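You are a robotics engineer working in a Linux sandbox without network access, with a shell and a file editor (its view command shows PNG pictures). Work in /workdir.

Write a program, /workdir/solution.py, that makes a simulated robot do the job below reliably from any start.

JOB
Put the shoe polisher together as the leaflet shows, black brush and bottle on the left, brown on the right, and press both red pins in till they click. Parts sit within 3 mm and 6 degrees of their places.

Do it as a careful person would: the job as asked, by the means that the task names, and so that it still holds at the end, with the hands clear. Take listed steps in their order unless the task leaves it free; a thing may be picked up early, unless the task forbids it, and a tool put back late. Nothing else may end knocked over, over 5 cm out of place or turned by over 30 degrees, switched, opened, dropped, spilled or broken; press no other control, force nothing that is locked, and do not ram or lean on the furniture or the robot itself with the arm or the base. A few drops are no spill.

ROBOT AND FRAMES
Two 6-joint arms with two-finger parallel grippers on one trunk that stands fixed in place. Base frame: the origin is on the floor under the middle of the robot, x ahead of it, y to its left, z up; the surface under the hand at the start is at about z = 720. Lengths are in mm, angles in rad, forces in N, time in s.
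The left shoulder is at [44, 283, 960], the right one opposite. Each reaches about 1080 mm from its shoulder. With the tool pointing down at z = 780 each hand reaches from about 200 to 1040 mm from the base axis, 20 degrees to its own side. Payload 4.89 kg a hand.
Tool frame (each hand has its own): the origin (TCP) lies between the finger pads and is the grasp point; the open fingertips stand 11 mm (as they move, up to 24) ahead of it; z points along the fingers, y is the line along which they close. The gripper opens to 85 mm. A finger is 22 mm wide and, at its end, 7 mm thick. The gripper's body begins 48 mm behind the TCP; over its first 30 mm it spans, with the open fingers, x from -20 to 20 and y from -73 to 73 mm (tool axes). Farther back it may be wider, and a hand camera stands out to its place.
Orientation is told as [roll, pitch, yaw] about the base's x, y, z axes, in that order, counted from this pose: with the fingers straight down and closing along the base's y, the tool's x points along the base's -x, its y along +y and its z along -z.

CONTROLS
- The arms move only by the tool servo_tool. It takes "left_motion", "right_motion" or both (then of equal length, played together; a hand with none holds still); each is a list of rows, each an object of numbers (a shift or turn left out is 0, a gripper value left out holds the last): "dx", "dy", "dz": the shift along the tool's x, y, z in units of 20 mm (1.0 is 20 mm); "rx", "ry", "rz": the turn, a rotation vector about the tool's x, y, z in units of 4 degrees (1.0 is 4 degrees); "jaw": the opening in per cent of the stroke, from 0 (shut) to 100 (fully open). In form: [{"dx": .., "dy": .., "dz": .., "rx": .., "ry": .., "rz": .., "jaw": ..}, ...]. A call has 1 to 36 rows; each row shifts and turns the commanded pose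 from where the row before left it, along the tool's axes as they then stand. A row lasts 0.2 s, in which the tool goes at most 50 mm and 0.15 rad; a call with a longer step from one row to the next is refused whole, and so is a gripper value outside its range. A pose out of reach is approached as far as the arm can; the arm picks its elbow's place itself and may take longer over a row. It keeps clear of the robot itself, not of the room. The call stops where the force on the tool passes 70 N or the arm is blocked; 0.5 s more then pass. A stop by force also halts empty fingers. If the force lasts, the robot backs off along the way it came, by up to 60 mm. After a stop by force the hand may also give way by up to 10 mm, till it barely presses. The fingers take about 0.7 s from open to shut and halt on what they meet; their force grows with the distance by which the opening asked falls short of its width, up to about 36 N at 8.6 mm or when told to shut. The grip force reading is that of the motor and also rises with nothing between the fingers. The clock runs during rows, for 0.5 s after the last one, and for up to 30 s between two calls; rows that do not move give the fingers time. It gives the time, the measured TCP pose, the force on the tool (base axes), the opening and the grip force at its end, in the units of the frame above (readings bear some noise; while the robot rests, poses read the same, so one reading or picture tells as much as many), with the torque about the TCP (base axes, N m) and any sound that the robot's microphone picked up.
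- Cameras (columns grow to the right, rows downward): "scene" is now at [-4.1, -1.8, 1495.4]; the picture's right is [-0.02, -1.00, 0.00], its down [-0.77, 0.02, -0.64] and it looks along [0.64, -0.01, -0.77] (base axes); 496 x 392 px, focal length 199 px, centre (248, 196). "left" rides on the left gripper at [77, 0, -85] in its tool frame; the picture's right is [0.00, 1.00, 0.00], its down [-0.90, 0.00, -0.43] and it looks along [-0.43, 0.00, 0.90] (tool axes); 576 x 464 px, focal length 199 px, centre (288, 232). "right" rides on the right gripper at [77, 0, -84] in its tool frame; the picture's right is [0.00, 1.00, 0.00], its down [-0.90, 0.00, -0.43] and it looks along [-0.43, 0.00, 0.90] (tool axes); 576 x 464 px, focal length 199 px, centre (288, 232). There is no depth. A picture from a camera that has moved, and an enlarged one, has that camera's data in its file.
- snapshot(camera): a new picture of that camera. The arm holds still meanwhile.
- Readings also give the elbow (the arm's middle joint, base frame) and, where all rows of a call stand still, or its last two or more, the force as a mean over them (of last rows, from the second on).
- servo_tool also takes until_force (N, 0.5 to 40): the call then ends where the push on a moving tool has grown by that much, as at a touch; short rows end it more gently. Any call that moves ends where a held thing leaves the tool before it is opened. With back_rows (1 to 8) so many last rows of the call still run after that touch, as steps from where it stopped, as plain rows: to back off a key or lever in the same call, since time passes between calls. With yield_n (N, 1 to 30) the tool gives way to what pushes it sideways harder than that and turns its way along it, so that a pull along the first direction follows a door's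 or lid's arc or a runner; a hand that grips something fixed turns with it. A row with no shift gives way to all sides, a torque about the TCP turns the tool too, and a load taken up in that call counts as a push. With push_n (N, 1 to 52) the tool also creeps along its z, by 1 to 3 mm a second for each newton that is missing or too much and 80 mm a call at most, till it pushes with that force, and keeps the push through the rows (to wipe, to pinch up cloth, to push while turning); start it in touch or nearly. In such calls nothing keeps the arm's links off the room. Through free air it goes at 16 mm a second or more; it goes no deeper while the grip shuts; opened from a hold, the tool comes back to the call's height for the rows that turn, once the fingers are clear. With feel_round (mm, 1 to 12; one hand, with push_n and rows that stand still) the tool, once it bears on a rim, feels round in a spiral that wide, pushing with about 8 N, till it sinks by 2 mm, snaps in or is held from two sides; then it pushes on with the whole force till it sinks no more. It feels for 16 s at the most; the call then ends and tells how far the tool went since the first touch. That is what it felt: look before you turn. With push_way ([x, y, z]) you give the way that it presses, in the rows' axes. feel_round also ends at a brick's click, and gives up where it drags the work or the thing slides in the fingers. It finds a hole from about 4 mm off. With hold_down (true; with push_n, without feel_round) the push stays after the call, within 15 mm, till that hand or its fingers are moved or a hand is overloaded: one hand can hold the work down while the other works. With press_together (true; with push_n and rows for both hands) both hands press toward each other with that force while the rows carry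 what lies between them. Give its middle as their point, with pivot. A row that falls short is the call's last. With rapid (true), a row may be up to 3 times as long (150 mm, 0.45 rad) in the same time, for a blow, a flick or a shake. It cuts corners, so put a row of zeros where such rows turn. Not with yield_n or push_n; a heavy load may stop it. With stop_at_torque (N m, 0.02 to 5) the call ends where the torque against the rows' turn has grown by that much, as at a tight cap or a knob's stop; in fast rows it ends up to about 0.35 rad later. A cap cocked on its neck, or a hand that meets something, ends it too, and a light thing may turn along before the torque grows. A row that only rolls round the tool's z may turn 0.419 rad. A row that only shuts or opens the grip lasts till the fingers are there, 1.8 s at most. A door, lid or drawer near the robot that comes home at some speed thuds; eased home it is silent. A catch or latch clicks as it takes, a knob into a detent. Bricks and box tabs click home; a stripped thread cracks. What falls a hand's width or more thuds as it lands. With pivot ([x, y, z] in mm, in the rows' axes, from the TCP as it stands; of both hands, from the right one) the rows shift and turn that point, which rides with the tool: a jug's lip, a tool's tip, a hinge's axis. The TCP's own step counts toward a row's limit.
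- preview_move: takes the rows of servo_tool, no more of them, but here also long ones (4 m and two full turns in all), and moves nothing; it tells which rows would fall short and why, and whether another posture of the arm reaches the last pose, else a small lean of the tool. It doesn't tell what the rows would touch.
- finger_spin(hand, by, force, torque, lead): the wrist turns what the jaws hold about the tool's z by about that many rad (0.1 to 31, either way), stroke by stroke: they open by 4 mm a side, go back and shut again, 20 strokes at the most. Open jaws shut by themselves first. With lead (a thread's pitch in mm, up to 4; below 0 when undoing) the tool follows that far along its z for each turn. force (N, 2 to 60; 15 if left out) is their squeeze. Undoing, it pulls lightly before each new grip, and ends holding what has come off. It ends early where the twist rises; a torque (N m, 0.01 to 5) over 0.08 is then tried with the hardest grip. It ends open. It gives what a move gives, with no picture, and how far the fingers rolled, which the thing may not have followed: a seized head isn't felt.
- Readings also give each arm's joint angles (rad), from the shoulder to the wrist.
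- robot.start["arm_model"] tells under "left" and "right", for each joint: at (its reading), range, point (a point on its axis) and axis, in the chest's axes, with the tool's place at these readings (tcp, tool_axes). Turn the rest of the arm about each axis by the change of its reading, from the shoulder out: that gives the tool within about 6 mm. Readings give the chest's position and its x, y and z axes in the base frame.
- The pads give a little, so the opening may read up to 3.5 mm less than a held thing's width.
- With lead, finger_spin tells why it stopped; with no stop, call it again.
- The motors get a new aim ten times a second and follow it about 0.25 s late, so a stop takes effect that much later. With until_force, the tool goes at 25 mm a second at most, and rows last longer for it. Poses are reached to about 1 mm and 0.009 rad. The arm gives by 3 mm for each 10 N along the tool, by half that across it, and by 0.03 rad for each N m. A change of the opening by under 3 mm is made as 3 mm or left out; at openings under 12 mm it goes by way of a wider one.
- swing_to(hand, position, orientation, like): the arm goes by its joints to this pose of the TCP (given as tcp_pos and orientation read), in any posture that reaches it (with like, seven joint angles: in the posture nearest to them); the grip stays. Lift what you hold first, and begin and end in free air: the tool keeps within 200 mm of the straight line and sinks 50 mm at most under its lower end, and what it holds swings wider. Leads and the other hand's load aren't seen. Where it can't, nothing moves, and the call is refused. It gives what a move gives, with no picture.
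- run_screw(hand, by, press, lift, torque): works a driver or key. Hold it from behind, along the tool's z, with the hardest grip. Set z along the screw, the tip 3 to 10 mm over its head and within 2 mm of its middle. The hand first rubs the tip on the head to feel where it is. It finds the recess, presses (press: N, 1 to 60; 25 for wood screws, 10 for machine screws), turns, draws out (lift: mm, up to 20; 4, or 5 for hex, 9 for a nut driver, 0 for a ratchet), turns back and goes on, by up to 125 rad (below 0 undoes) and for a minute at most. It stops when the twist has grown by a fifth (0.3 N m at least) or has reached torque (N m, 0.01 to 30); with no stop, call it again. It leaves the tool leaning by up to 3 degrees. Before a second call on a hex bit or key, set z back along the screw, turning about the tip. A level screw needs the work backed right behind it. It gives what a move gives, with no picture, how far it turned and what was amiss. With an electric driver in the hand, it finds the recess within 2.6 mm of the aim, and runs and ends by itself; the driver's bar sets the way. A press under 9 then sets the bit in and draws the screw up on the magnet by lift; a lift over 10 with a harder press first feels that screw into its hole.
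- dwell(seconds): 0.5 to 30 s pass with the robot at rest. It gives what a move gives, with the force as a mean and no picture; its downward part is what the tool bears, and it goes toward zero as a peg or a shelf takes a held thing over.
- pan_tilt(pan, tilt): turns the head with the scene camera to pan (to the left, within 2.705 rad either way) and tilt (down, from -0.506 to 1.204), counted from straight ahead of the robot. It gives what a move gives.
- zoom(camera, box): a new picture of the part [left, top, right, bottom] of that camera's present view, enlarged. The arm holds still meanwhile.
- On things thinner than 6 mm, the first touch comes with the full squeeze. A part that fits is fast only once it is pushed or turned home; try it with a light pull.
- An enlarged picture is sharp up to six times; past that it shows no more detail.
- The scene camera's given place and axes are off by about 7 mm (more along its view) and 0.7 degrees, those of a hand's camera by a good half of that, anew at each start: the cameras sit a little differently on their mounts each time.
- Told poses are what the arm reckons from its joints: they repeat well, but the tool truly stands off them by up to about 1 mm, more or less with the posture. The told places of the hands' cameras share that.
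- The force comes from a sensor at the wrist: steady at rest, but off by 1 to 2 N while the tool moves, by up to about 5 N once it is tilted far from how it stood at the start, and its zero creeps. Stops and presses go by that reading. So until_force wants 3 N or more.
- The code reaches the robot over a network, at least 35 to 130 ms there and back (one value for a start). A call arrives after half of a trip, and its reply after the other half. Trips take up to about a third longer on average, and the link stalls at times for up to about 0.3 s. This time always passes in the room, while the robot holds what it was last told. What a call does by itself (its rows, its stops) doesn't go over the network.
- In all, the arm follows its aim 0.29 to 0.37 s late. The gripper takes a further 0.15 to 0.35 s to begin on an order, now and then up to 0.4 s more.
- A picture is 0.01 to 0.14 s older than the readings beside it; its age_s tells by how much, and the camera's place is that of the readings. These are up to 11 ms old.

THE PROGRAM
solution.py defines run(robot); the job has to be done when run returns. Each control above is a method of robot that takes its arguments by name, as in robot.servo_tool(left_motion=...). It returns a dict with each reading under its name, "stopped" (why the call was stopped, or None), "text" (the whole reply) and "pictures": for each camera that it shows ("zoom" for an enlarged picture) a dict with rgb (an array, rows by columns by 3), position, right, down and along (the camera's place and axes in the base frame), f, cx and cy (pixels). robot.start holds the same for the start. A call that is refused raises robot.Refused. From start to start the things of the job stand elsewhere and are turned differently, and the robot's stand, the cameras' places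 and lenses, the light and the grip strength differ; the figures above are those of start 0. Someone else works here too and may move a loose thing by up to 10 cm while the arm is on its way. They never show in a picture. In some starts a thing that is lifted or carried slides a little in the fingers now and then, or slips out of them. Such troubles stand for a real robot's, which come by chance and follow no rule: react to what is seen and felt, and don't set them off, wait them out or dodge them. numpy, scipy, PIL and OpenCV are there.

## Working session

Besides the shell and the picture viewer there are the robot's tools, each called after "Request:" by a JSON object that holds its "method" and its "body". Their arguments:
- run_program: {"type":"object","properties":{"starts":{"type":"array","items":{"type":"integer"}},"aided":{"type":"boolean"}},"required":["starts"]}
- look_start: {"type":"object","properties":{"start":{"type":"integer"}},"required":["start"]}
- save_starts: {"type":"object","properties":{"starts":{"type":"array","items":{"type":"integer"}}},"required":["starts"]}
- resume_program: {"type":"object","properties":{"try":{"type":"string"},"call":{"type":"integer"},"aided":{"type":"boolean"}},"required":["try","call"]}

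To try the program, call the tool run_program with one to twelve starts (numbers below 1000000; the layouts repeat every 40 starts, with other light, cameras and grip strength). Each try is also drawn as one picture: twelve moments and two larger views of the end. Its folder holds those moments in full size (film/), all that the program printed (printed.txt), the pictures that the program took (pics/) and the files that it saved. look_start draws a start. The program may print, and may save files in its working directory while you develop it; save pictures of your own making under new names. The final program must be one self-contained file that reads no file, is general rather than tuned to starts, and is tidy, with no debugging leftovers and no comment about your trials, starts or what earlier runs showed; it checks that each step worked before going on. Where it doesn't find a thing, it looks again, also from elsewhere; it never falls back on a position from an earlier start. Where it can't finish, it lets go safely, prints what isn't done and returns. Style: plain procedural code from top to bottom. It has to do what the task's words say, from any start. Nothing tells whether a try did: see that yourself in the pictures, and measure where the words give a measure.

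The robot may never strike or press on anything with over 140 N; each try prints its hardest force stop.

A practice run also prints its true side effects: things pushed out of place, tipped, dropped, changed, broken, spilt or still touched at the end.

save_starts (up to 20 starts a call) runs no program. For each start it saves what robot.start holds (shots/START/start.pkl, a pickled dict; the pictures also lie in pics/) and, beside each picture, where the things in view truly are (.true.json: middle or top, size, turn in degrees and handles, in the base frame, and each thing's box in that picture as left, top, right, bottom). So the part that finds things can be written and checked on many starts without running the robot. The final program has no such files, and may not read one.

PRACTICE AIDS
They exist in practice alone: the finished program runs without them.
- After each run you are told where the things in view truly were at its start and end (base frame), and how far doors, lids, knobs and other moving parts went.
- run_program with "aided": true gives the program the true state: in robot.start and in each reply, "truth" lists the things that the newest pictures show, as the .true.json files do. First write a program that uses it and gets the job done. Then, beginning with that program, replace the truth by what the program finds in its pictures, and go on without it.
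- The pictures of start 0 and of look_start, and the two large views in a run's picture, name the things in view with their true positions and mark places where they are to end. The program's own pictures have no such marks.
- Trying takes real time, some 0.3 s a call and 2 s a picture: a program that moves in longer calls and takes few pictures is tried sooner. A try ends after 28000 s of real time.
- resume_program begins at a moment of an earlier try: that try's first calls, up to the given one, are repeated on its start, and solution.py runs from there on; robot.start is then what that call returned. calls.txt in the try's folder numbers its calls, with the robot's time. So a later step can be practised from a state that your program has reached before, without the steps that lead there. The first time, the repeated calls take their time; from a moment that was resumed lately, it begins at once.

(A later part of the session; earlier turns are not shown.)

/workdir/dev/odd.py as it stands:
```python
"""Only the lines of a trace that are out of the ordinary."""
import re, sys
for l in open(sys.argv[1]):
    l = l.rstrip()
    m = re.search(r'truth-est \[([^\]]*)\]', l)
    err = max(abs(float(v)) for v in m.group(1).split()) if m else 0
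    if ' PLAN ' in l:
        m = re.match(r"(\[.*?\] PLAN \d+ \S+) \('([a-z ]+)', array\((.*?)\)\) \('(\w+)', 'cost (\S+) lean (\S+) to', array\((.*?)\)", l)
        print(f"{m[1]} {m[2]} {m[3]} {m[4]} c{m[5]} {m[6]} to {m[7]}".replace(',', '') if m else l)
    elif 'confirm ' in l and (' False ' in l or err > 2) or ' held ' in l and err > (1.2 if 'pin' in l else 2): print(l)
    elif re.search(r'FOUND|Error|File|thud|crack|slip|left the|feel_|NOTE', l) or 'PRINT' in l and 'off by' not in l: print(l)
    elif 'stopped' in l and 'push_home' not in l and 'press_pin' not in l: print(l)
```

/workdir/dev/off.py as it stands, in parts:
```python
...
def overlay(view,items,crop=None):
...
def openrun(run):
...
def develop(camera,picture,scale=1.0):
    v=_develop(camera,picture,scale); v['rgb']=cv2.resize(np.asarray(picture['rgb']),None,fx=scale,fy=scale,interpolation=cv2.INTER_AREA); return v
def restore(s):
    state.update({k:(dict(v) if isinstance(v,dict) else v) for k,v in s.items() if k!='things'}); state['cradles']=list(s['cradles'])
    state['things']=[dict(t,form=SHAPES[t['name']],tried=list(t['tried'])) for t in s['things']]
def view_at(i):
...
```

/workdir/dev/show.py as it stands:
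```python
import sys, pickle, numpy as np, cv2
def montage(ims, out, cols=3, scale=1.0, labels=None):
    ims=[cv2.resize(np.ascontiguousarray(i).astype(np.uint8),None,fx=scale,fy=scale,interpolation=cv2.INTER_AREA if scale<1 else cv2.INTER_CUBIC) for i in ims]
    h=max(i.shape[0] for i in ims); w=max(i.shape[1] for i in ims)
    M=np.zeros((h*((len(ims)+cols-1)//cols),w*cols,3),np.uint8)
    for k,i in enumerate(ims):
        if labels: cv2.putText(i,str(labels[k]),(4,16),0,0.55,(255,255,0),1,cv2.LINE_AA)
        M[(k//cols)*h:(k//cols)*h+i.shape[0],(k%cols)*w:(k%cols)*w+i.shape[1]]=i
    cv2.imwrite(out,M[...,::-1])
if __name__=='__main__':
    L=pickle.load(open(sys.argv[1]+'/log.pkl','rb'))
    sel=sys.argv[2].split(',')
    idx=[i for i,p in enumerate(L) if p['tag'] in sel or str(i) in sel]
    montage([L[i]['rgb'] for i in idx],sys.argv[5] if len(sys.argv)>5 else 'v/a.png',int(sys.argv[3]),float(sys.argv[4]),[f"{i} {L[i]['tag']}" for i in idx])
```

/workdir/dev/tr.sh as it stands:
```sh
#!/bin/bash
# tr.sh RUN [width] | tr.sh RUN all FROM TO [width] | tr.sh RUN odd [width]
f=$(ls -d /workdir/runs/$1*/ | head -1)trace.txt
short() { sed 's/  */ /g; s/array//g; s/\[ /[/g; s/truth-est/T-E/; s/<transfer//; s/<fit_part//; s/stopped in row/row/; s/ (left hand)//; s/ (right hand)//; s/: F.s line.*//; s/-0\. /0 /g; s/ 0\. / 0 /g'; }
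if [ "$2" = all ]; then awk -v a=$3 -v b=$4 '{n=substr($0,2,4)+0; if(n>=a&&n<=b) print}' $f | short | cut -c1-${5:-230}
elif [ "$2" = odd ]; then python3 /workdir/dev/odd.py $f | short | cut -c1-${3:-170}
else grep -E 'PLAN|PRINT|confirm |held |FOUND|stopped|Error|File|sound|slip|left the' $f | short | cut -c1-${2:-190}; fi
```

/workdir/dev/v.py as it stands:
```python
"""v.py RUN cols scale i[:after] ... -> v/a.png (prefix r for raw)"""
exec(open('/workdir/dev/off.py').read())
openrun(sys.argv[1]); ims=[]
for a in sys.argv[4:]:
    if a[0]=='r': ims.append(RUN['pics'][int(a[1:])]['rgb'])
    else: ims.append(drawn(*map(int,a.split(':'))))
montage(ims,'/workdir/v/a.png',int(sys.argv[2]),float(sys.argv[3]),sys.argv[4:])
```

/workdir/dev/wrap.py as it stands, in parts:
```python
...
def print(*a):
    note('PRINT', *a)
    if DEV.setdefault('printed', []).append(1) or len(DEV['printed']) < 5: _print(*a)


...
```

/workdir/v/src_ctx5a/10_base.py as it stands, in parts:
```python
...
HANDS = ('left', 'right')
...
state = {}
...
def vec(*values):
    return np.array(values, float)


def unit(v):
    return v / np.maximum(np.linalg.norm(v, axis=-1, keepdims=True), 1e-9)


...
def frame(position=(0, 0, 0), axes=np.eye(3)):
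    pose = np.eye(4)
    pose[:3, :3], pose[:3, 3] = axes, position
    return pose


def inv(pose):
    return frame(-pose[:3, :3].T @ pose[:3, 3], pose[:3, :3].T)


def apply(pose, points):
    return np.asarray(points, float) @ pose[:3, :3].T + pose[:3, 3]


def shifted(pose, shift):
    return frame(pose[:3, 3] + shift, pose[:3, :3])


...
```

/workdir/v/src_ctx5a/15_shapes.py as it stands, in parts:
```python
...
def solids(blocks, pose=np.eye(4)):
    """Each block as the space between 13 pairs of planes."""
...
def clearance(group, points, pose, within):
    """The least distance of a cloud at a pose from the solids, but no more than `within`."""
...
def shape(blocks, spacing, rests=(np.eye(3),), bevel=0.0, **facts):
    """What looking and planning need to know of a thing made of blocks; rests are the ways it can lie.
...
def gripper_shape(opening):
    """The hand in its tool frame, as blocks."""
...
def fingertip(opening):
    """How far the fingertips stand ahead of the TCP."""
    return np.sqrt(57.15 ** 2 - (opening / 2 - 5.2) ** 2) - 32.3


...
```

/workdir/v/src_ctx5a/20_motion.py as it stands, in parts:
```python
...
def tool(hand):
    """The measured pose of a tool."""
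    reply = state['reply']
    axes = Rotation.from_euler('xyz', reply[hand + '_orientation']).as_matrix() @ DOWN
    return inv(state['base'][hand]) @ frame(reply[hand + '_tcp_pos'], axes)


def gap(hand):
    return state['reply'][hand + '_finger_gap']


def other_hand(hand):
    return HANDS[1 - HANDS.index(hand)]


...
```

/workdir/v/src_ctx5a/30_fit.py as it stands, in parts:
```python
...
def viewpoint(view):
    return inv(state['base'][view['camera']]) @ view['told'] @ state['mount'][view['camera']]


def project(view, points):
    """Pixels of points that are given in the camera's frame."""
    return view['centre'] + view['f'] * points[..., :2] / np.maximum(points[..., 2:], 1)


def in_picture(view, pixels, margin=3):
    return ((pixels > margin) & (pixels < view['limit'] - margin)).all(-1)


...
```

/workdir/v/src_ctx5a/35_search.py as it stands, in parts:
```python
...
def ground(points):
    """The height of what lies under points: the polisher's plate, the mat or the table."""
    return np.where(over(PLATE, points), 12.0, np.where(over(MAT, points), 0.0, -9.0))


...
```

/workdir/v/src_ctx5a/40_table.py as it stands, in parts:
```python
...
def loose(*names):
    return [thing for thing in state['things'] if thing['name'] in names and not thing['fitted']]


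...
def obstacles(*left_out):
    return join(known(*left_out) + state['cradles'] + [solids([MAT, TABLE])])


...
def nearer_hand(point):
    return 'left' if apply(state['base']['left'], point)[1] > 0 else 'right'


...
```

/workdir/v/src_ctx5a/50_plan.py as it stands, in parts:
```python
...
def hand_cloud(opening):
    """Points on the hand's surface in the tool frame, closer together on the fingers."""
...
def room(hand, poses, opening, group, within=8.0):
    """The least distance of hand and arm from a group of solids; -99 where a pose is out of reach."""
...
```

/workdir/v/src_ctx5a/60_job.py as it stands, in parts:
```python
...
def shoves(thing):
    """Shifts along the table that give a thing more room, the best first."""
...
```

```bash
cd /workdir && dev/tr.sh 022_start41 all 225 274 200 | grep -v 'look [0-9]' ; echo ......; dev/tr.sh 022_start41 all 375 450 200 | grep -v 'look [0-9]'
```

```text
[225 492.4] l let_go<carry_out 3 rows p [25.9 262. 203.7] miss [-0.2 -0.3 -0.2] F [-0.4, -0.5, 0.1] gap 0.0 
[226 494.0] l let_go<carry_out 3 rows p [26.1 262.1 239.1] miss [0. 0 0.2] F [-0.5, 0.0, -0.2] gap 0.0 
[226 494.0] PRINT The buff slipped out of the fingers.
[226 494.0] NOTE forget None ['buff'] transfer<carry_out<assemble
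[227 498.2] l travel<park<head_views 16 rows p [-299.7 569.2 369.6] miss [0.6 -1. -0.2] F [0.0, -0.2, -0.2] gap 0.0 
[230 498.2] watch 7 gu86 gu87 bu91 bl77 br76 pi71 pi69 fl73 fl70
[230 498.2] NOTE search 0
[231 503.6] l travel<go_to_see<look_round 15 rows jaw85 p [-30.3 262.4 200.8] miss [0.7 -0.2 0.7] F [0.1, -0.1, -0.2] gap 85.3 
[233 509.1] l travel<go_to_see<look_round 20 rows jaw85 p [88.6 370.1 164. ] miss [0.2 0.8 0.7] F [-0.6, 0.0, 0.0] gap 85.3 
[236 520.1] l travel<go_to_see<look_round 41 rows jaw85 p [133.6 200.8 163.9] miss [0.2 0.2 0.6] F [-0.2, -0.3, -0.2] gap 85.3 
[238 526.4] l travel<park<head_views 24 rows p [-300.5 569.1 370.1] miss [-0.2 -1.1 0.3] F [0.1, 0.2, 0.2] gap 85.3 
[241 526.4] FOUND 0.8s missing {}
[241 526.4] buff [36.6 264.2 16.2] [12. -5. 99.] (T-E [-0.6 -0.2 -0.2] tilt 173)
[244 526.4] watch 8 gu85 gu87 bu91 bl76 br76 pi71 pi69 fl74 fl69 bu95
[244 526.4] PLAN 8 0.2s ('buff', ([95.2, -402.5, 42.1])) ('right', 'cost 0.6 lean 0/15 to', ([0., 139., 66.]), 'grip', ([0. , 0 , 40.6]), 38, 26.5, '')
[245 535.2] r travel<side_view<approach 18 rows jaw38 p [94.2 -333.5 182.5] miss [-1.1 2.8 0.4] F [0.3, -0.1, -1.1] gap 38.1 
[246 536.6] r travel<side_view<approach 2 rows p [95.4 -335.9 182.6] miss [0.1 0.4 0.5] F [0.1, -0.2, -0.5] gap 38.1 
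[248 539.0] r travel<approach 5 rows jaw38 p [95.2 -401.9 138.2] miss [-0.1 -0.3 0.5] F [0.3, 0.3, -0.9] gap 38.1 
[249 539.0] confirm buff [100, 101] True mark 0.94 [95.1 -402.1 41.8] moved [-0.1 0.4 -0.3] axis [0. -100. 0.] (T-E [-0.1 0.1 0.2] tilt 90)
[250 541.0] r take<carry_out 1 rows jaw38 p [95.5 -401.4 118.3] miss [0.3 0.6 1. ] F [0.4, -0.5, 0.0] gap 38.1 
[251 543.0] r take<carry_out 5 rows until=6 p [95.2 -401.4 90. ] miss [0. 0.6 -0.3] F [1.1, -0.3, 0.4] gap 38.1 
[252 544.9] r take<carry_out 4 rows until=6 p [95.5 -401.6 82.6] miss [0.3 0.4 0.3] F [0.8, -0.2, -0.9] gap 38.1 
[253 547.2] r set_jaw<take 4 rows jaw0 p [95.5 -401.6 82.6] miss [0.3 0.4 0.3] F [0.8, -0.5, -0.7] gap 22.1 
[254 549.6] r take<carry_out 6 rows until=20 p [95.2 -402.3 112.5] miss [0. -0.2 0.2] F [0.5, -0.5, -1.3] gap 22.1 
[255 556.3] r travel<line_up<bring_home 28 rows p [-13.4 205.6 105. ] miss [-3.2 -0.9 -0.5] F [0.5, -0.8, -0.6] gap 22.1 
[256 557.6] r travel<line_up<bring_home 2 rows p [-10.5 205.9 105.4] miss [-0.3 -0.6 -0.1] F [-0.3, -0.8, -0.9] gap 22.1 
[257 561.9] l travel<go_to_see<peek 16 rows jaw85 p [-0.6 320.2 145.8] miss [-0.2 -0.3 0.1] F [-0.1, 1.1, 0.1] gap 85.3 
[259 561.9] held buff change [0.5 0.3 4.8] [-0.1 10.7 -0.2] (T-E [0.1 -0.4 -0.1] tilt 90)
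[260 567.4] l travel<park<use 16 rows p [-300.6 569.7 369.9] miss [-0.3 -0.5 0.1] F [-0.3, 0.2, 0.1] gap 85.3 
[261 569.0] r travel<line_up<bring_home 3 rows p [-8.2 206.1 110.8] miss [-0.6 -0.2 -0.2] F [0.2, -0.4, -0.4] gap 22.1 
[262 573.3] l travel<go_to_see<peek 16 rows jaw85 p [-0.9 321. 145.2] miss [-0.2 0 -0.4] F [0.4, 1.2, -0.1] gap 85.3 
[264 573.3] held buff change [-0.4 -0.3 0 ] [0.1 -0.4 0.2] (T-E [-0.5 -0.2 0.2] tilt 90)
[265 578.9] l travel<park<use 16 rows p [-300.7 569.5 369.6] miss [-0.4 -0.7 -0.2] F [-0.2, 0.2, -0.5] gap 85.3 
[266 580.7] r line_up<bring_home 4 rows p [-9. 198.2 111.3] miss [-1.1 -0.3 0.3] F [0.8, -0.2, 0.2] gap 22.1 
[267 585.3] r push_home<bring_home 18 rows until=10.0 p [-8.3 138.8 111. ] miss [0.1 3.3 0.1] F [2.5, 9.3, -0.5] gap 22.1 
[268 587.5] r set_jaw<let_go 3 rows jaw26 p [-8.2 138.9 110.8] miss [0.2 3.4 -0.1] F [0.7, 0.0, -0.1] gap 25.8 
[269 589.0] r let_go<carry_out 3 rows p [-12.3 135.3 130.7] miss [-0.1 -2.8 0.1] F [0.3, -0.9, -0.3] gap 26.5 
[270 590.6] r let_go<carry_out 3 rows p [-18.5 135.3 165.2] miss [0.2 -0.6 0.2] F [0.5, -0.1, -0.4] gap 26.5 
[272 597.7] r travel<go_to_see<peek 28 rows jaw85 p [34.7 138.7 201.9] miss [-0.3 -0.4 0.4] F [0.1, -0.4, 0.3] gap 85.3 
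[273 597.7] confirm buff [106, 107] True mark 0.93 [0.2 139.2 65.8] moved [0.5 -0.3 -0.2] axis [1. -100. -0.] (T-E [-0.2 -0.2 0.2] tilt 90)
[274 604.9] r travel<park<head_views 28 rows p [-298.9 -629. 373.5] miss [-0.1 -0.2 1.9] F [1.1, -0.3, 0.3] gap 85.3 
......
[375 832.3] r travel<tour<search 16 rows jaw85 p [-32.5 -174.3 218.7] miss [-0.2 0.1 0.3] F [1.3, -0.5, -0.3] gap 85.3 
[377 837.4] r travel<park<head_views 18 rows p [-299.7 -628. 371.7] miss [-0.9 0.9 0.1] F [0.1, 0.1, -0.6] gap 85.3 
[380 837.4] FOUND 10.3s missing {'buff': 1}
[383 837.4] watch 13 gu86 gu88 bl77 br75 pi71 pi69 fl73 fl68 bu92
[383 837.4] PLAN 13 0.4s ('buff', ([-14.2, -199.7, 44.2])) ('right', 'cost 5.0 lean 33/45 to', ([0., -139., 66.]), 'grip', ([16.3, 0 , 28.9]), 85, 85, '')
[384 856.1] r travel<side_view<approach 17 rows jaw85 p [-28.1 -224. 187.3] miss [-0.4 0.1 0.4] F [0.9, -0.1, -1.5] gap 85.3 
[386 858.6] r travel<approach 5 rows jaw85 p [12.9 -230.8 119. ] miss [0.1 -0.1 -0.2] F [0.2, 0.5, -1.4] gap 85.3 
[387 858.6] confirm buff [156, 157] True mark 0.98 [-14.5 -200. 44.8] moved [-0.3 -0.3 0.6] axis [30. 88. -38.] (T-E [0.5 0 -0.8] tilt 113)
[388 861.8] r travel<approach 8 rows jaw85 p [-39.6 -222.5 123.2] miss [-0.3 0 0.4] F [-0.4, -0.7, -0.1] gap 85.3 
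[389 861.8] confirm buff [157, 158] True mark 0.97 [-14.5 -200. 44.7] moved [0 0 -0.1] axis [30. 87. -39.] (T-E [0.5 0 -0.7] tilt 113)
[390 864.5] r travel<approach 5 rows jaw85 p [-54.7 -207.9 120.5] miss [0 0 0.7] F [-0.9, -0.9, 0.2] gap 85.3 
[391 864.5] confirm buff [158, 159] True mark 0.96 [-14.6 -199.9 44.7] moved [-0.1 0.1 0 ] axis [28. 88. -39.] (T-E [0.6 -0.1 -0.7] tilt 113)
[392 866.2] r take<carry_out 1 rows jaw85 p [-45.1 -202.7 103.1] miss [0.2 -0.1 0 ] F [-1.4, -0.7, 0.6] gap 85.3 
[393 868.3] r take<carry_out 5 rows until=6 p [-32.4 -195. 80.3] miss [0.3 -0.1 -0.1] F [-0.5, -1.2, 0.2] gap 85.3 
[394 870.0] r take<carry_out 4 rows until=6 p [-29.2 -193. 73.3] miss [-0.2 -0.4 -0.4] F [-1.0, -0.8, -0.4] gap 85.3 
[395 872.8] r set_jaw<take 6 rows jaw0 p [-28.5 -193.2 74.9] miss [0.5 -0.6 1.2] F [-0.7, -1.4, 2.5] gap 77.2 
[396 875.0] r take<carry_out 6 rows until=20 p [-28.8 -192.8 103.4] miss [0.3 -0.2 -1. ] F [-0.4, -0.7, -0.7] gap 77.2 
[397 878.2] r travel<line_up<bring_home 11 rows p [0.3 -216.4 98. ] miss [0.3 -0.1 -0.5] F [0.1, -0.1, -2.1] gap 77.2 
[398 884.3] l travel<go_to_see<peek 25 rows jaw85 p [-41.4 -132.1 174.9] miss [1.3 -0.3 -0.4] F [0.1, 0.5, 0.4] gap 85.3 
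[400 884.3] held buff change [0.9 1.6 1.3] [-2. 0.1 0.3] (T-E [0.3 0.4 1. ] tilt 90)
[401 891.8] l travel<park<use 25 rows p [-301.7 569.8 369.9] miss [-1.4 -0.4 0.1] F [-0.2, -0.8, 0.6] gap 85.3 
[402 893.5] r line_up<bring_home 4 rows p [1.9 -209. 99.7] miss [0.5 -0.3 -0.4] F [-0.1, -0.4, -1.6] gap 77.2 
[403 898.1] r push_home<bring_home 18 rows until=10.0 p [1.7 -149.1 99.8] miss [0.3 -3.4 -0.3] F [-1.5, -7.8, -1.1] gap 77.2 
[404 900.5] r set_jaw<let_go 3 rows jaw85 p [1.7 -149.2 99.8] miss [0.3 -3.5 -0.3] F [-0.3, 0.1, -0.9] gap 85.3 
[405 902.0] r let_go<carry_out 3 rows p [1.4 -160.6 113.8] miss [0.3 2.2 -0.4] F [0.2, -0.1, -1.6] gap 85.3 
[406 903.8] r let_go<carry_out 4 rows p [1.4 -185.7 138.7] miss [0.8 0.1 -0.3] F [0.4, 0.1, -1.1] gap 85.3 
[408 908.7] r travel<go_to_see<peek 17 rows jaw85 p [-35.2 -139.2 201.3] miss [0 -0.3 0.3] F [1.2, 0.2, -0.5] gap 85.3 
[409 908.7] confirm buff [162, 163] True mark 0.81 [0.3 -139.8 66.3] moved [0.1 -0.6 0.6] axis [0 -100. 0.] (T-E [-0.3 0.8 -0.3] tilt 90)
[410 914.1] r travel<park<head_views 19 rows p [-299.2 -628.7 370.5] miss [-0.4 0.2 -1.1] F [1.2, 0.2, -0.5] gap 85.3 
[413 914.1] watch 14 gu85 gu87 bl77 br77 pi72 pi69 fl74 fl69
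[413 914.1] PLAN 14 5.0s ('flange', ([-15.2, 340.6, 17.8])) ('left', 'cost 1.1 lean 5/7 to', ([0., 154., 66.]), 'grip', ([-11. , 0 , 20.3]), 52.86, 48.86, '')
[414 925.1] l travel<side_view<approach 16 rows jaw53 p [50.2 362.7 136.8] miss [0.5 -0.1 0.2] F [-0.9, 0.0, 0.9] gap 53.0 
[416 927.5] l travel<approach 5 rows jaw53 p [-15.3 358.4 92.1] miss [-0.1 -0.1 0.3] F [0.6, -0.3, 0.8] gap 53.0 
[417 927.5] confirm flange [167, 168] True mark 0.85 [-15.1 340.2 18.4] moved [0.2 -0.5 0.6] axis [1. -100. 0.] (T-E [0.1 -0.2 -0.4] tilt 90)
[418 933.5] l take<carry_out 1 rows jaw53 p [-15.2 358. 72.2] miss [0. 0.2 0.3] F [0.1, -0.4, 1.0] gap 53.0 
[419 935.5] l take<carry_out 5 rows until=6 p [-15.4 354.4 45.1] miss [-0.2 -0.2 -0.1] F [0.1, -0.2, 1.1] gap 53.0 
[420 937.3] l take<carry_out 4 rows until=6 p [-15.5 353.6 37.2] miss [-0.3 0 0 ] F [0.1, 0.0, 0.8] gap 53.0 
[421 939.6] l set_jaw<take 5 rows jaw0 p [-15.5 353.6 37.5] miss [-0.3 0 0.3] F [-0.1, -0.2, 1.5] gap 36.7 
[422 942.0] l take<carry_out 7 rows until=20 p [-15.5 353.6 68. ] miss [-0.3 0 0.8] F [0.1, -0.2, -0.1] gap 36.7 
[423 945.4] l travel<line_up<bring_home 12 rows p [0.3 213. 85. ] miss [0.3 0.2 -0.1] F [-0.1, -0.2, 0.7] gap 36.7 
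[424 951.9] r travel<go_to_see<peek 27 rows jaw85 p [42.7 125.3 177.3] miss [0.1 -0.3 0.6] F [0.3, -0.8, -0.3] gap 85.3 
[426 951.9] held flange change [0. 0.1 -0.3] [0 -0.2 1.1] (T-E [-0.3 -0.7 -0.3] tilt 90)
[427 959.6] r travel<park<use 27 rows p [-299.2 -628.2 370.7] miss [-0.4 0.7 -0.9] F [0.8, -0.1, -0.1] gap 85.3 
[428 961.6] l line_up<bring_home 4 rows p [-0.5 204.7 85. ] miss [-0.2 0 0.2] F [0.3, 0.1, 0.6] gap 36.7 
[429 965.2] l push_home<bring_home 13 rows until=10.0 p [-0.1 167.1 85.2] miss [0.2 3.4 0.4] F [-0.7, 8.7, 0.7] gap 36.7 
[430 967.6] l set_jaw<let_go 3 rows jaw49 p [-0.1 167.2 85.2] miss [0.2 3.5 0.4] F [0.0, 0.1, 0.1] gap 49.0 
[431 969.1] l let_go<carry_out 3 rows p [0.1 166.3 105. ] miss [0.5 -2.8 0.4] F [0.1, -0.2, 0.0] gap 49.0 
[432 970.9] l let_go<carry_out 4 rows p [0. 170.4 139.7] miss [0.5 -0.7 0.3] F [0.1, 0.0, 0.1] gap 49.0 
[434 975.7] l travel<go_to_see<peek 16 rows jaw85 p [-114.1 153.6 146.6] miss [0.4 -0.5 0.4] F [0.5, 1.0, 1.9] gap 85.3 
[435 975.7] confirm flange [171, 172] True mark 0.61 [0.2 154.1 65.4] moved [0.1 0.1 -1. ] axis [0 100. 0.] (T-E [-0.2 -0.1 0.6] tilt 90)
[436 980.9] l travel<park<head_views 17 rows p [-301. 569.1 370.5] miss [-0.7 -1.1 0.7] F [-0.4, -0.4, 0.5] gap 85.3 
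[439 980.9] watch 15 gu86 gu88 bl77 br76 pi71 pi69 fl67
[439 980.9] PLAN 15 4.8s ('flange', ([-15. , -340.5, 18.5])) ('right', 'cost 1.0 lean 5/7 to', ([0., -154., 66.]), 'grip', ([-11. , 0 , 18.3]), 52.86, 48.86, '')
[440 991.5] r travel<side_view<approach 15 rows jaw53 p [-80. -362.3 135.1] miss [-0.1 -0.2 -0.3] F [0.6, 0.0, -0.7] gap 53.0 
[442 994.1] r travel<approach 5 rows jaw53 p [-15.3 -357.6 90.3] miss [-0.4 0.2 -0.3] F [0.8, -0.5, -0.7] gap 53.0 
[443 994.1] confirm flange [176, 177] True mark 0.80 [-14.8 -339.8 18.5] moved [0.2 0.7 0 ] axis [-1. 100. -1.] (T-E [-0.2 -0.2 -0.5] tilt 90)
[444 1000.3] r take<carry_out 1 rows jaw53 p [-14.6 -357.4 71.8] miss [0.1 -0.4 -0.4] F [1.4, -0.2, -0.8] gap 53.0 
[445 1002.4] r take<carry_out 5 rows until=6 p [-14.6 -354.2 45.2] miss [0. -0.3 -0.2] F [0.4, 0.0, -0.5] gap 53.0 
[446 1004.2] r take<carry_out 4 rows until=6 p [-14.5 -353.4 37.5] miss [0.1 -0.4 0 ] F [0.3, 0.6, -0.4] gap 53.0 
[447 1006.8] r set_jaw<take 5 rows jaw0 p [-14.5 -353.5 37.4] miss [0.1 -0.5 -0.1] F [0.1, 0.4, -0.4] gap 36.7 
[448 1009.0] r take<carry_out 6 rows until=20 p [-14.6 -353.6 67.9] miss [0.1 -0.6 0.4] F [0.6, -0.7, -1.2] gap 36.7 
[449 1012.4] r travel<line_up<bring_home 12 rows p [0.3 -213.1 84.7] miss [0.3 0.2 -0.1] F [1.3, -0.4, -0.2] gap 36.7 
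[450 1018.3] l travel<go_to_see<peek 24 rows jaw85 p [-42.6 -124.4 175. ] miss [0.2 0.1 -0.7] F [0.4, 0.5, 0.8] gap 85.3 
```

```bash
cd /workdir; ls runs | tail -40 | tr '\n' ' '
```

```text
016_start0 016_start1 016_start3 016_start4 016_start7 016_start8 017_start0 018_start0 018_start1 018_start12 018_start3 018_start4 018_start6 018_start7 018_start8 019_start0 019_start10 019_start11 019_start3 019_start5 019_start9 020_start10 020_start12 020_start13 020_start14 020_start15 020_start16 020_start17 020_start18 021_start10 022_start19 022_start41 022_start44 022_start45 022_start46 022_start47 022_start48 022_start49 022_start51 022_start56 
```

```bash
cd /workdir && dev/tr.sh 022_start19 all 580 720 200 | grep -v 'look [0-9]' | grep -v 'go_to_see\|park' | head -70
```

```text
[580 1378.9] watch 20 gu92 gu84 bl68 br77
[580 1378.9] NOTE no plan 20 guard
[581 1387.4] r travel<shove<loosen 24 rows jaw0 p [-110.1 -65.9 87.9] miss [-0.4 0.6 0.3] F [0.2, -0.8, 1.0] gap 0.0 
[582 1391.5] r shove<loosen<assemble 16 rows until=5 p [-110.8 -65.7 37.1] miss [-1. 0.8 9.5] F [-1.6, -0.6, 1.5] gap 0.0 row 16
[583 1393.0] r shove<loosen<assemble 2 rows p [-110.1 -65.8 97.4] miss [-0.3 0.7 0.3] F [0.7, -0.6, 0.4] gap 0.0 
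[583 1393.0] NOTE look again guard [-131.5 14.6 26.5] 0.92 shove<loosen<assemble
[587 1400.9] confirm guard [212, 213] True mark 0.86 [-131. 15.1 26. ] moved [0.5 0.4 -0.5] axis [20. 98. -3.] (T-E [-1. -0.1 1. ] tilt 92)
[587 1400.9] NOTE shove True ['guard'] loosen<assemble<_run_code
[591 1407.0] watch 21 gu93 gu84 bl67 br77
[591 1407.0] PLAN 21 7.0s ('guard', ([-131. , 15.1, 26. ])) ('left', 'cost 7.4 lean 62/30 to', ([38., -116., 74.]), 'grip', ([20.4, 0 , 73. ]), 60, 48, 'askew')
[592 1422.1] l travel<side_view<approach 20 rows jaw60 p [-181.4 181.5 84.3] miss [-0.1 0.7 -0.4] F [1.0, 1.3, -0.9] gap 60.1 
[594 1424.8] l travel<approach 5 rows jaw60 p [-117.3 136.6 67.9] miss [0.6 0.2 -0.7] F [0.3, 1.4, -1.0] gap 60.1 
[595 1424.8] confirm guard [217, 218] True mark 0.85 [-131. 14.9 25.9] moved [0 -0.2 -0.1] axis [19. 98. -4.] (T-E [-1. 0.1 1.1] tilt 92)
[595 1424.8] NOTE second_opinion 
[595 1424.8] NOTE search 1
[596 1432.7] l travel<tour<search 31 rows jaw85 p [-28.4 323.8 267.6] miss [0.2 -0.2 0.3] F [-0.2, -0.3, -0.4] gap 84.8 
[598 1437.5] l travel<tour<search 16 rows jaw85 p [18.5 280.5 264.9] miss [0.3 0 0.5] F [-0.6, 0.1, -0.3] gap 84.8 
[600 1441.0] l travel<tour<search 9 rows jaw85 p [-169.6 150. 212.4] miss [-0.4 -0.4 0 ] F [0.1, 0.5, 0.3] gap 84.8 
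[602 1444.8] l travel<tour<search 11 rows jaw85 p [122.9 89.3 256.9] miss [0.1 -1.2 1. ] F [-0.4, 0.6, 0.0] gap 84.8 
[604 1450.0] l travel<tour<search 16 rows jaw85 p [-47.9 146.6 217.2] miss [0.7 -0.2 -0.1] F [-0.3, -0.2, -0.2] gap 84.8 
[607 1460.0] r travel<tour<search 16 rows jaw85 p [-27.5 -322.7 268. ] miss [0.2 1.1 0 ] F [-1.0, -0.4, 0.8] gap 85.3 
[609 1464.9] r travel<tour<search 16 rows jaw85 p [19.2 -281.6 265.3] miss [0.5 -0.1 0.2] F [0.4, -0.3, 0.3] gap 85.3 
[611 1468.3] r travel<tour<search 9 rows jaw85 p [-168.9 -151.9 213.6] miss [-0.1 -0.4 0.4] F [1.5, -0.3, 0.7] gap 85.3 
[613 1472.3] r travel<tour<search 11 rows jaw85 p [122.9 -91.5 256.6] miss [-0.2 0 0 ] F [0.5, -0.5, 0.6] gap 85.3 
[615 1477.3] r travel<tour<search 16 rows jaw85 p [-49.9 -147.3 218.3] miss [-0.2 -0.1 0.3] F [0.6, 0.3, 0.5] gap 85.3 
[620 1483.0] FOUND 12.7s missing {'guard': 1}
[623 1483.0] watch 22 gu92 gu83 bl68 br77
[623 1483.0] NOTE no plan 22 guard
[624 1507.4] r travel<shove<loosen 23 rows jaw0 p [-109.9 -65.6 88.2] miss [-0.6 0.6 0.6] F [0.2, -0.3, 0.9] gap 0.0 
[625 1511.6] r shove<loosen<assemble 16 rows until=5 p [-110.9 -65.7 36.4] miss [-1.6 0.5 8.8] F [-2.2, -0.9, 1.4] gap 0.0 row 16
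[626 1513.1] r shove<loosen<assemble 2 rows p [-109.9 -66.1 97.5] miss [-0.5 0.1 1.1] F [-0.1, -0.4, 0.4] gap 0.0 
[626 1513.1] NOTE look again guard [-131. 14.9 25.9] 0.92 shove<loosen<assemble
[630 1521.0] confirm guard [235, 236] True mark 0.85 [-131.1 15.1 25.9] moved [0 0.2 0 ] axis [19. 98. -2.] (T-E [-0.9 -0.1 1.1] tilt 92)
[630 1521.0] NOTE shove True ['guard'] loosen<assemble<_run_code
[634 1527.2] watch 23 gu92 gu82 bl69 br75
[634 1527.2] PLAN 23 7.2s ('guard', ([-131.1, 15.1, 25.9])) ('left', 'cost 7.4 lean 62/30 to', ([38., -116., 74.]), 'grip', ([20.4, 0 , 73. ]), 60, 48, 'askew')
[635 1542.4] l travel<side_view<approach 20 rows jaw60 p [-183.1 180.6 83.4] miss [-1. 0.1 -1.6] F [1.0, 1.5, -0.8] gap 60.1 
[637 1545.0] l travel<approach 5 rows jaw60 p [-119.4 136.4 68.3] miss [-0.9 0 -0.6] F [0.6, 1.2, -1.1] gap 60.1 
[638 1545.0] confirm guard [240, 241] True mark 0.89 [-131.1 15.1 25.1] moved [0 0 -0.8] axis [19. 98. -3.] (T-E [-0.9 -0.1 1.9] tilt 92)
[639 1547.0] l take<carry_out 1 rows jaw60 p [-119.5 118.9 57.7] miss [-0.7 0.1 -0.7] F [0.8, 0.9, -1.1] gap 60.1 
[640 1549.2] l take<carry_out 5 rows until=6 p [-120.1 95.3 45.4] miss [-0.5 0.3 -0.3] F [0.9, 1.5, -1.1] gap 60.1 
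[641 1551.1] l take<carry_out 4 rows until=6 p [-120.5 88.1 41.1] miss [-0.7 0.1 -0.8] F [0.6, 1.2, -0.6] gap 60.1 
[642 1553.7] l set_jaw<take 5 rows jaw0 p [-120.5 88.3 41.1] miss [-0.6 0.3 -0.5] F [1.0, 1.4, -0.5] gap 37.2 
[643 1556.0] l take<carry_out 6 rows until=20 p [-120.5 88. 71.1] miss [-0.6 0 -0.6] F [0.5, 1.1, -2.1] gap 37.2 
[644 1562.5] l travel<line_up<bring_home 27 rows p [19.2 -116.2 180.7] miss [-0.8 -0.2 0 ] F [-0.5, 1.0, 0.3] gap 36.9 
[647 1567.5] held guard change [0.6 5.8 -0.2] [-6.6 -0.2 -0.6] (T-E [0.1 0 -0.8] tilt 5)
[649 1575.7] l travel<line_up<bring_home 4 rows p [20.5 -114.1 180.6] miss [-0.2 -0.4 -0.5] F [-0.2, 0.8, 0.2] gap 36.9 
[652 1580.6] held guard change [0.3 -0.2 -0.1] [0. 0.3 0 ] (T-E [0.2 -0.3 -0.4] tilt 0)
[654 1589.0] l line_up<bring_home 4 rows p [20.3 -114. 173. ] miss [-0.3 -0.5 -0.1] F [-0.1, 0.6, 0.6] gap 36.9 
[655 1592.2] l push_home<bring_home 11 rows until=10.0 p [20.1 -114.1 149.1] miss [-0.5 -0.6 4. ] F [-2.1, 1.3, 6.6] gap 36.9 
[658 1597.4] held guard change [-0.2 0.3 0.2] [0.1 0.1 0.2] (T-E [-0.2 0.1 0 ] tilt 0)
[660 1606.5] l set_jaw<let_go 3 rows jaw48 p [19.7 -113.8 149.1] miss [-0.9 -0.3 4. ] F [-0.3, 0.6, 0.8] gap 48.4 
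[661 1608.1] l let_go<carry_out 3 rows p [10.3 -111.6 161.6] miss [0. -0.4 -4.1] F [0.3, 0.8, 0.4] gap 48.4 
[662 1610.0] l let_go<carry_out 4 rows p [-7.5 -107.4 192.6] miss [-0.3 -0.2 0.4] F [0.0, 0.6, 0.7] gap 48.4 
[665 1614.8] confirm guard [248, 249] True mark 0.89 [36.1 -116.4 74.2] moved [-1.8 -0.4 -0.7] axis [-4. 0 100.] (T-E [-0.1 -0.6 -0.2] tilt 3)
[669 1621.0] watch 24 gu82 gu84 bl69 br75
[669 1621.0] NOTE memory 540 MB cpu 271
```

```bash
cd /workdir && export OMP_NUM_THREADS=1 && cat > v/t.py <<'E'
exec(open('/workdir/dev/off.py').read())
openrun('022_start19'); restore(RUN['plans'][20])
g=loose('guard')[0]; print(g['pose'])
thing=g
spot, hand = thing['pose'][:3, 3], nearer_hand(thing['pose'][:3, 3])
body, around = solids(thing['form']['blocks'], thing['pose']), obstacles(thing)
for (_, way, length), sign in product(shoves(thing), (1, -1)):
    axes = np.c_[sign * way, sign * np.cross(way, Z), -Z]
    start = frame((*spot[:2], ground(spot) + 3 + fingertip(0)), axes)
    while clearance(body, hand_cloud(0), start, 5) < 4:
        start = shifted(start, -2 * way)
    poses = [shifted(start, step) for step in (60 * Z, 30 * Z, 12 * Z, *np.linspace(0 * way, (length + 5) * way, 6))]
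    if room(hand, poses, 0, around) > 1.5:
        print(way,length,sign,start)
        for dz in (0,9,20,30,40):
          p=shifted(start,dz*Z); print(dz,[(t['name'],round(clearance(solids(t['form']['blocks'],t['pose']),hand_cloud(0),p,30),1)) for t in state['things'] if clearance(solids(t['form']['blocks'],t['pose']),hand_cloud(0),p,30)<30])
        break
E
timeout 300 python3 v/t.py; python3 dev/v.py 022_start19 2 0.8 207:209 208:209 212 213
```

```text
[[  -0.01   -0.98    0.19 -131.49]
 [  -0.04    0.2     0.98   14.62]
 [  -1.      0.     -0.04   26.5 ]
 [   0.      0.      0.      1.  ]]
[-0.26  0.97  0.  ] 60 1 [[  -0.26    0.97   -0.   -109.75]
 [   0.97    0.26   -0.    -66.52]
 [   0.     -0.     -1.     27.61]
 [   0.      0.      0.      1.  ]]
0 [('polisher', 6.9), ('guard', 4.2), ('brown brush', 14.7)]
9 [('polisher', 6.9), ('guard', 5.5), ('brown brush', 14.7)]
20 [('polisher', 6.9), ('guard', 14.9), ('brown brush', 16.3)]
30 [('polisher', 6.9), ('guard', 24.5), ('brown brush', 18.8)]
40 [('polisher', 8.6), ('brown brush', 23.2)]
```

View /workdir/v/a.png

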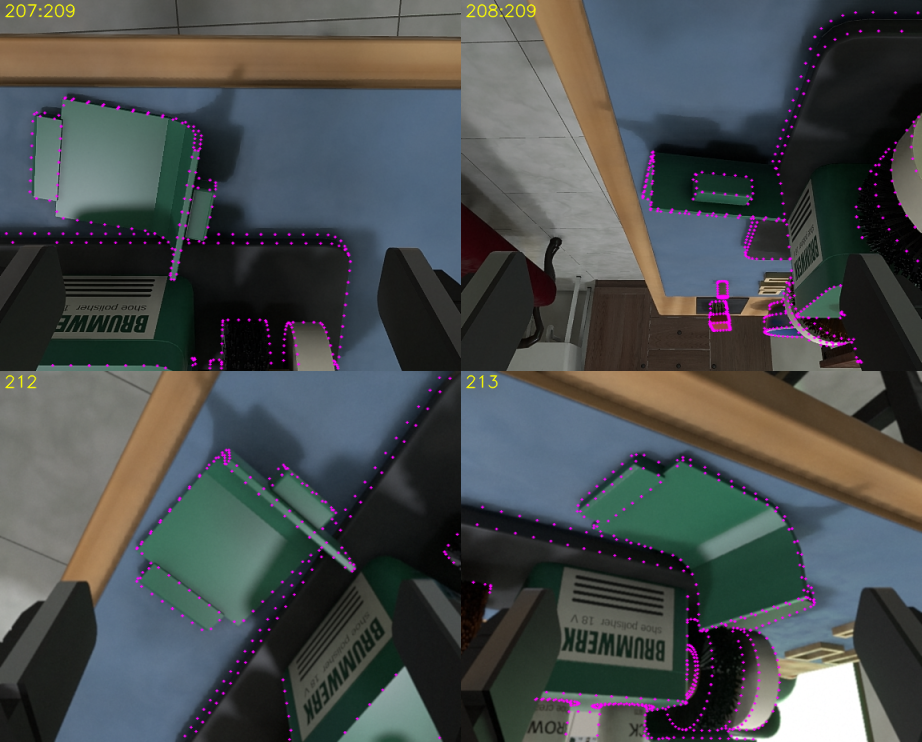

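```bash
cd /workdir && export OMP_NUM_THREADS=1 && cat > v/t.py <<'E'
exec(open('/workdir/dev/off.py').read())
import glob
cands=[]
for run in ['022_start44','022_start46','022_start41','022_start48']:
    openrun(run)
    for i,p in enumerate(RUN['pics']):
        if p['hand'] in HANDS:
            restore(p['state']); o=other_hand(p['hand'])
            if gap(o)<32:
                T=tool(o); axes=np.array([p['right'],p['down'],p['along']]).T
                v={'camera':p['hand'],'told':frame(p['position'],axes),'f':p['f'],'centre':vec(p['cx'],p['cy']),'limit':vec(575,463)}
                cam=viewpoint(v); pts=apply(inv(cam)@T,[[0,60,-64],[0,-60,-64]])
                ok=in_picture(v,project(v,pts),10)&(pts[:,2]>30)
                if ok.any(): cands.append((ok.sum()+abs(unit(cam[:3,3]-apply(T,-64*Z))@T[:3,0]),run,i,gap(o)))
cands.sort(reverse=True); print(cands[:8])
ims=[]
for _,run,i,g in cands[:4]:
    openrun(run); p=RUN['pics'][i]; restore(p['state']); v=develop(p['hand'],p); v['screens']=[]
    o=other_hand(p['hand']); ims.append(overlay(v,[(shape(gripper_shape(g),5),tool(o))]))
montage(ims,'/workdir/v/a.png',2,0.9,[str(c[1:]) for c in cands[:4]])
E
timeout 300 python3 v/t.py
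```

```text
Traceback (most recent call last):
  File "/workdir/v/t.py", line 8, in <module>
    restore(p['state']); o=other_hand(p['hand'])
    ~~~~~~~^^^^^^^^^^^^
  File "<string>", line 51, in restore
KeyError: 'look-alike'
```

View /workdir/v/a.png

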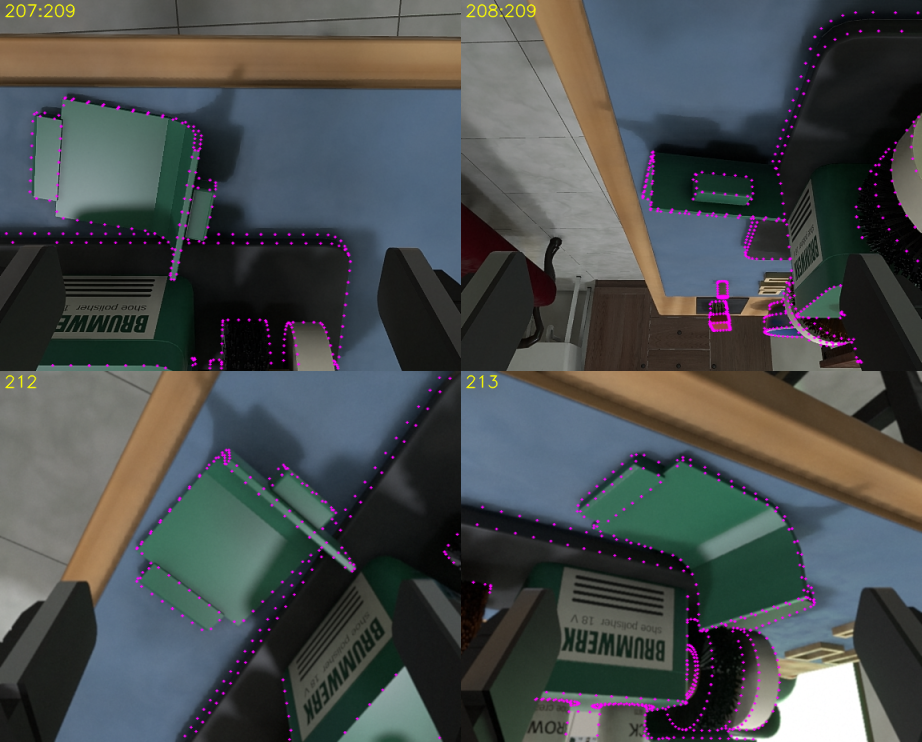

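```bash
cd /workdir && export OMP_NUM_THREADS=1 && sed -i "s/form=SHAPES\[t\['name'\]\],tried/form=SHAPES.get(t['name'],SHAPES['flange']),tried/" dev/off.py && timeout 300 python3 v/t.py
```

```text
[(np.float64(1.239127226945094), '022_start48', 134, 13.5), (np.float64(1.0172309647521276), '022_start41', 207, 13.6), (np.float64(1.0046327131125155), '022_start46', 128, 13.7)]
```

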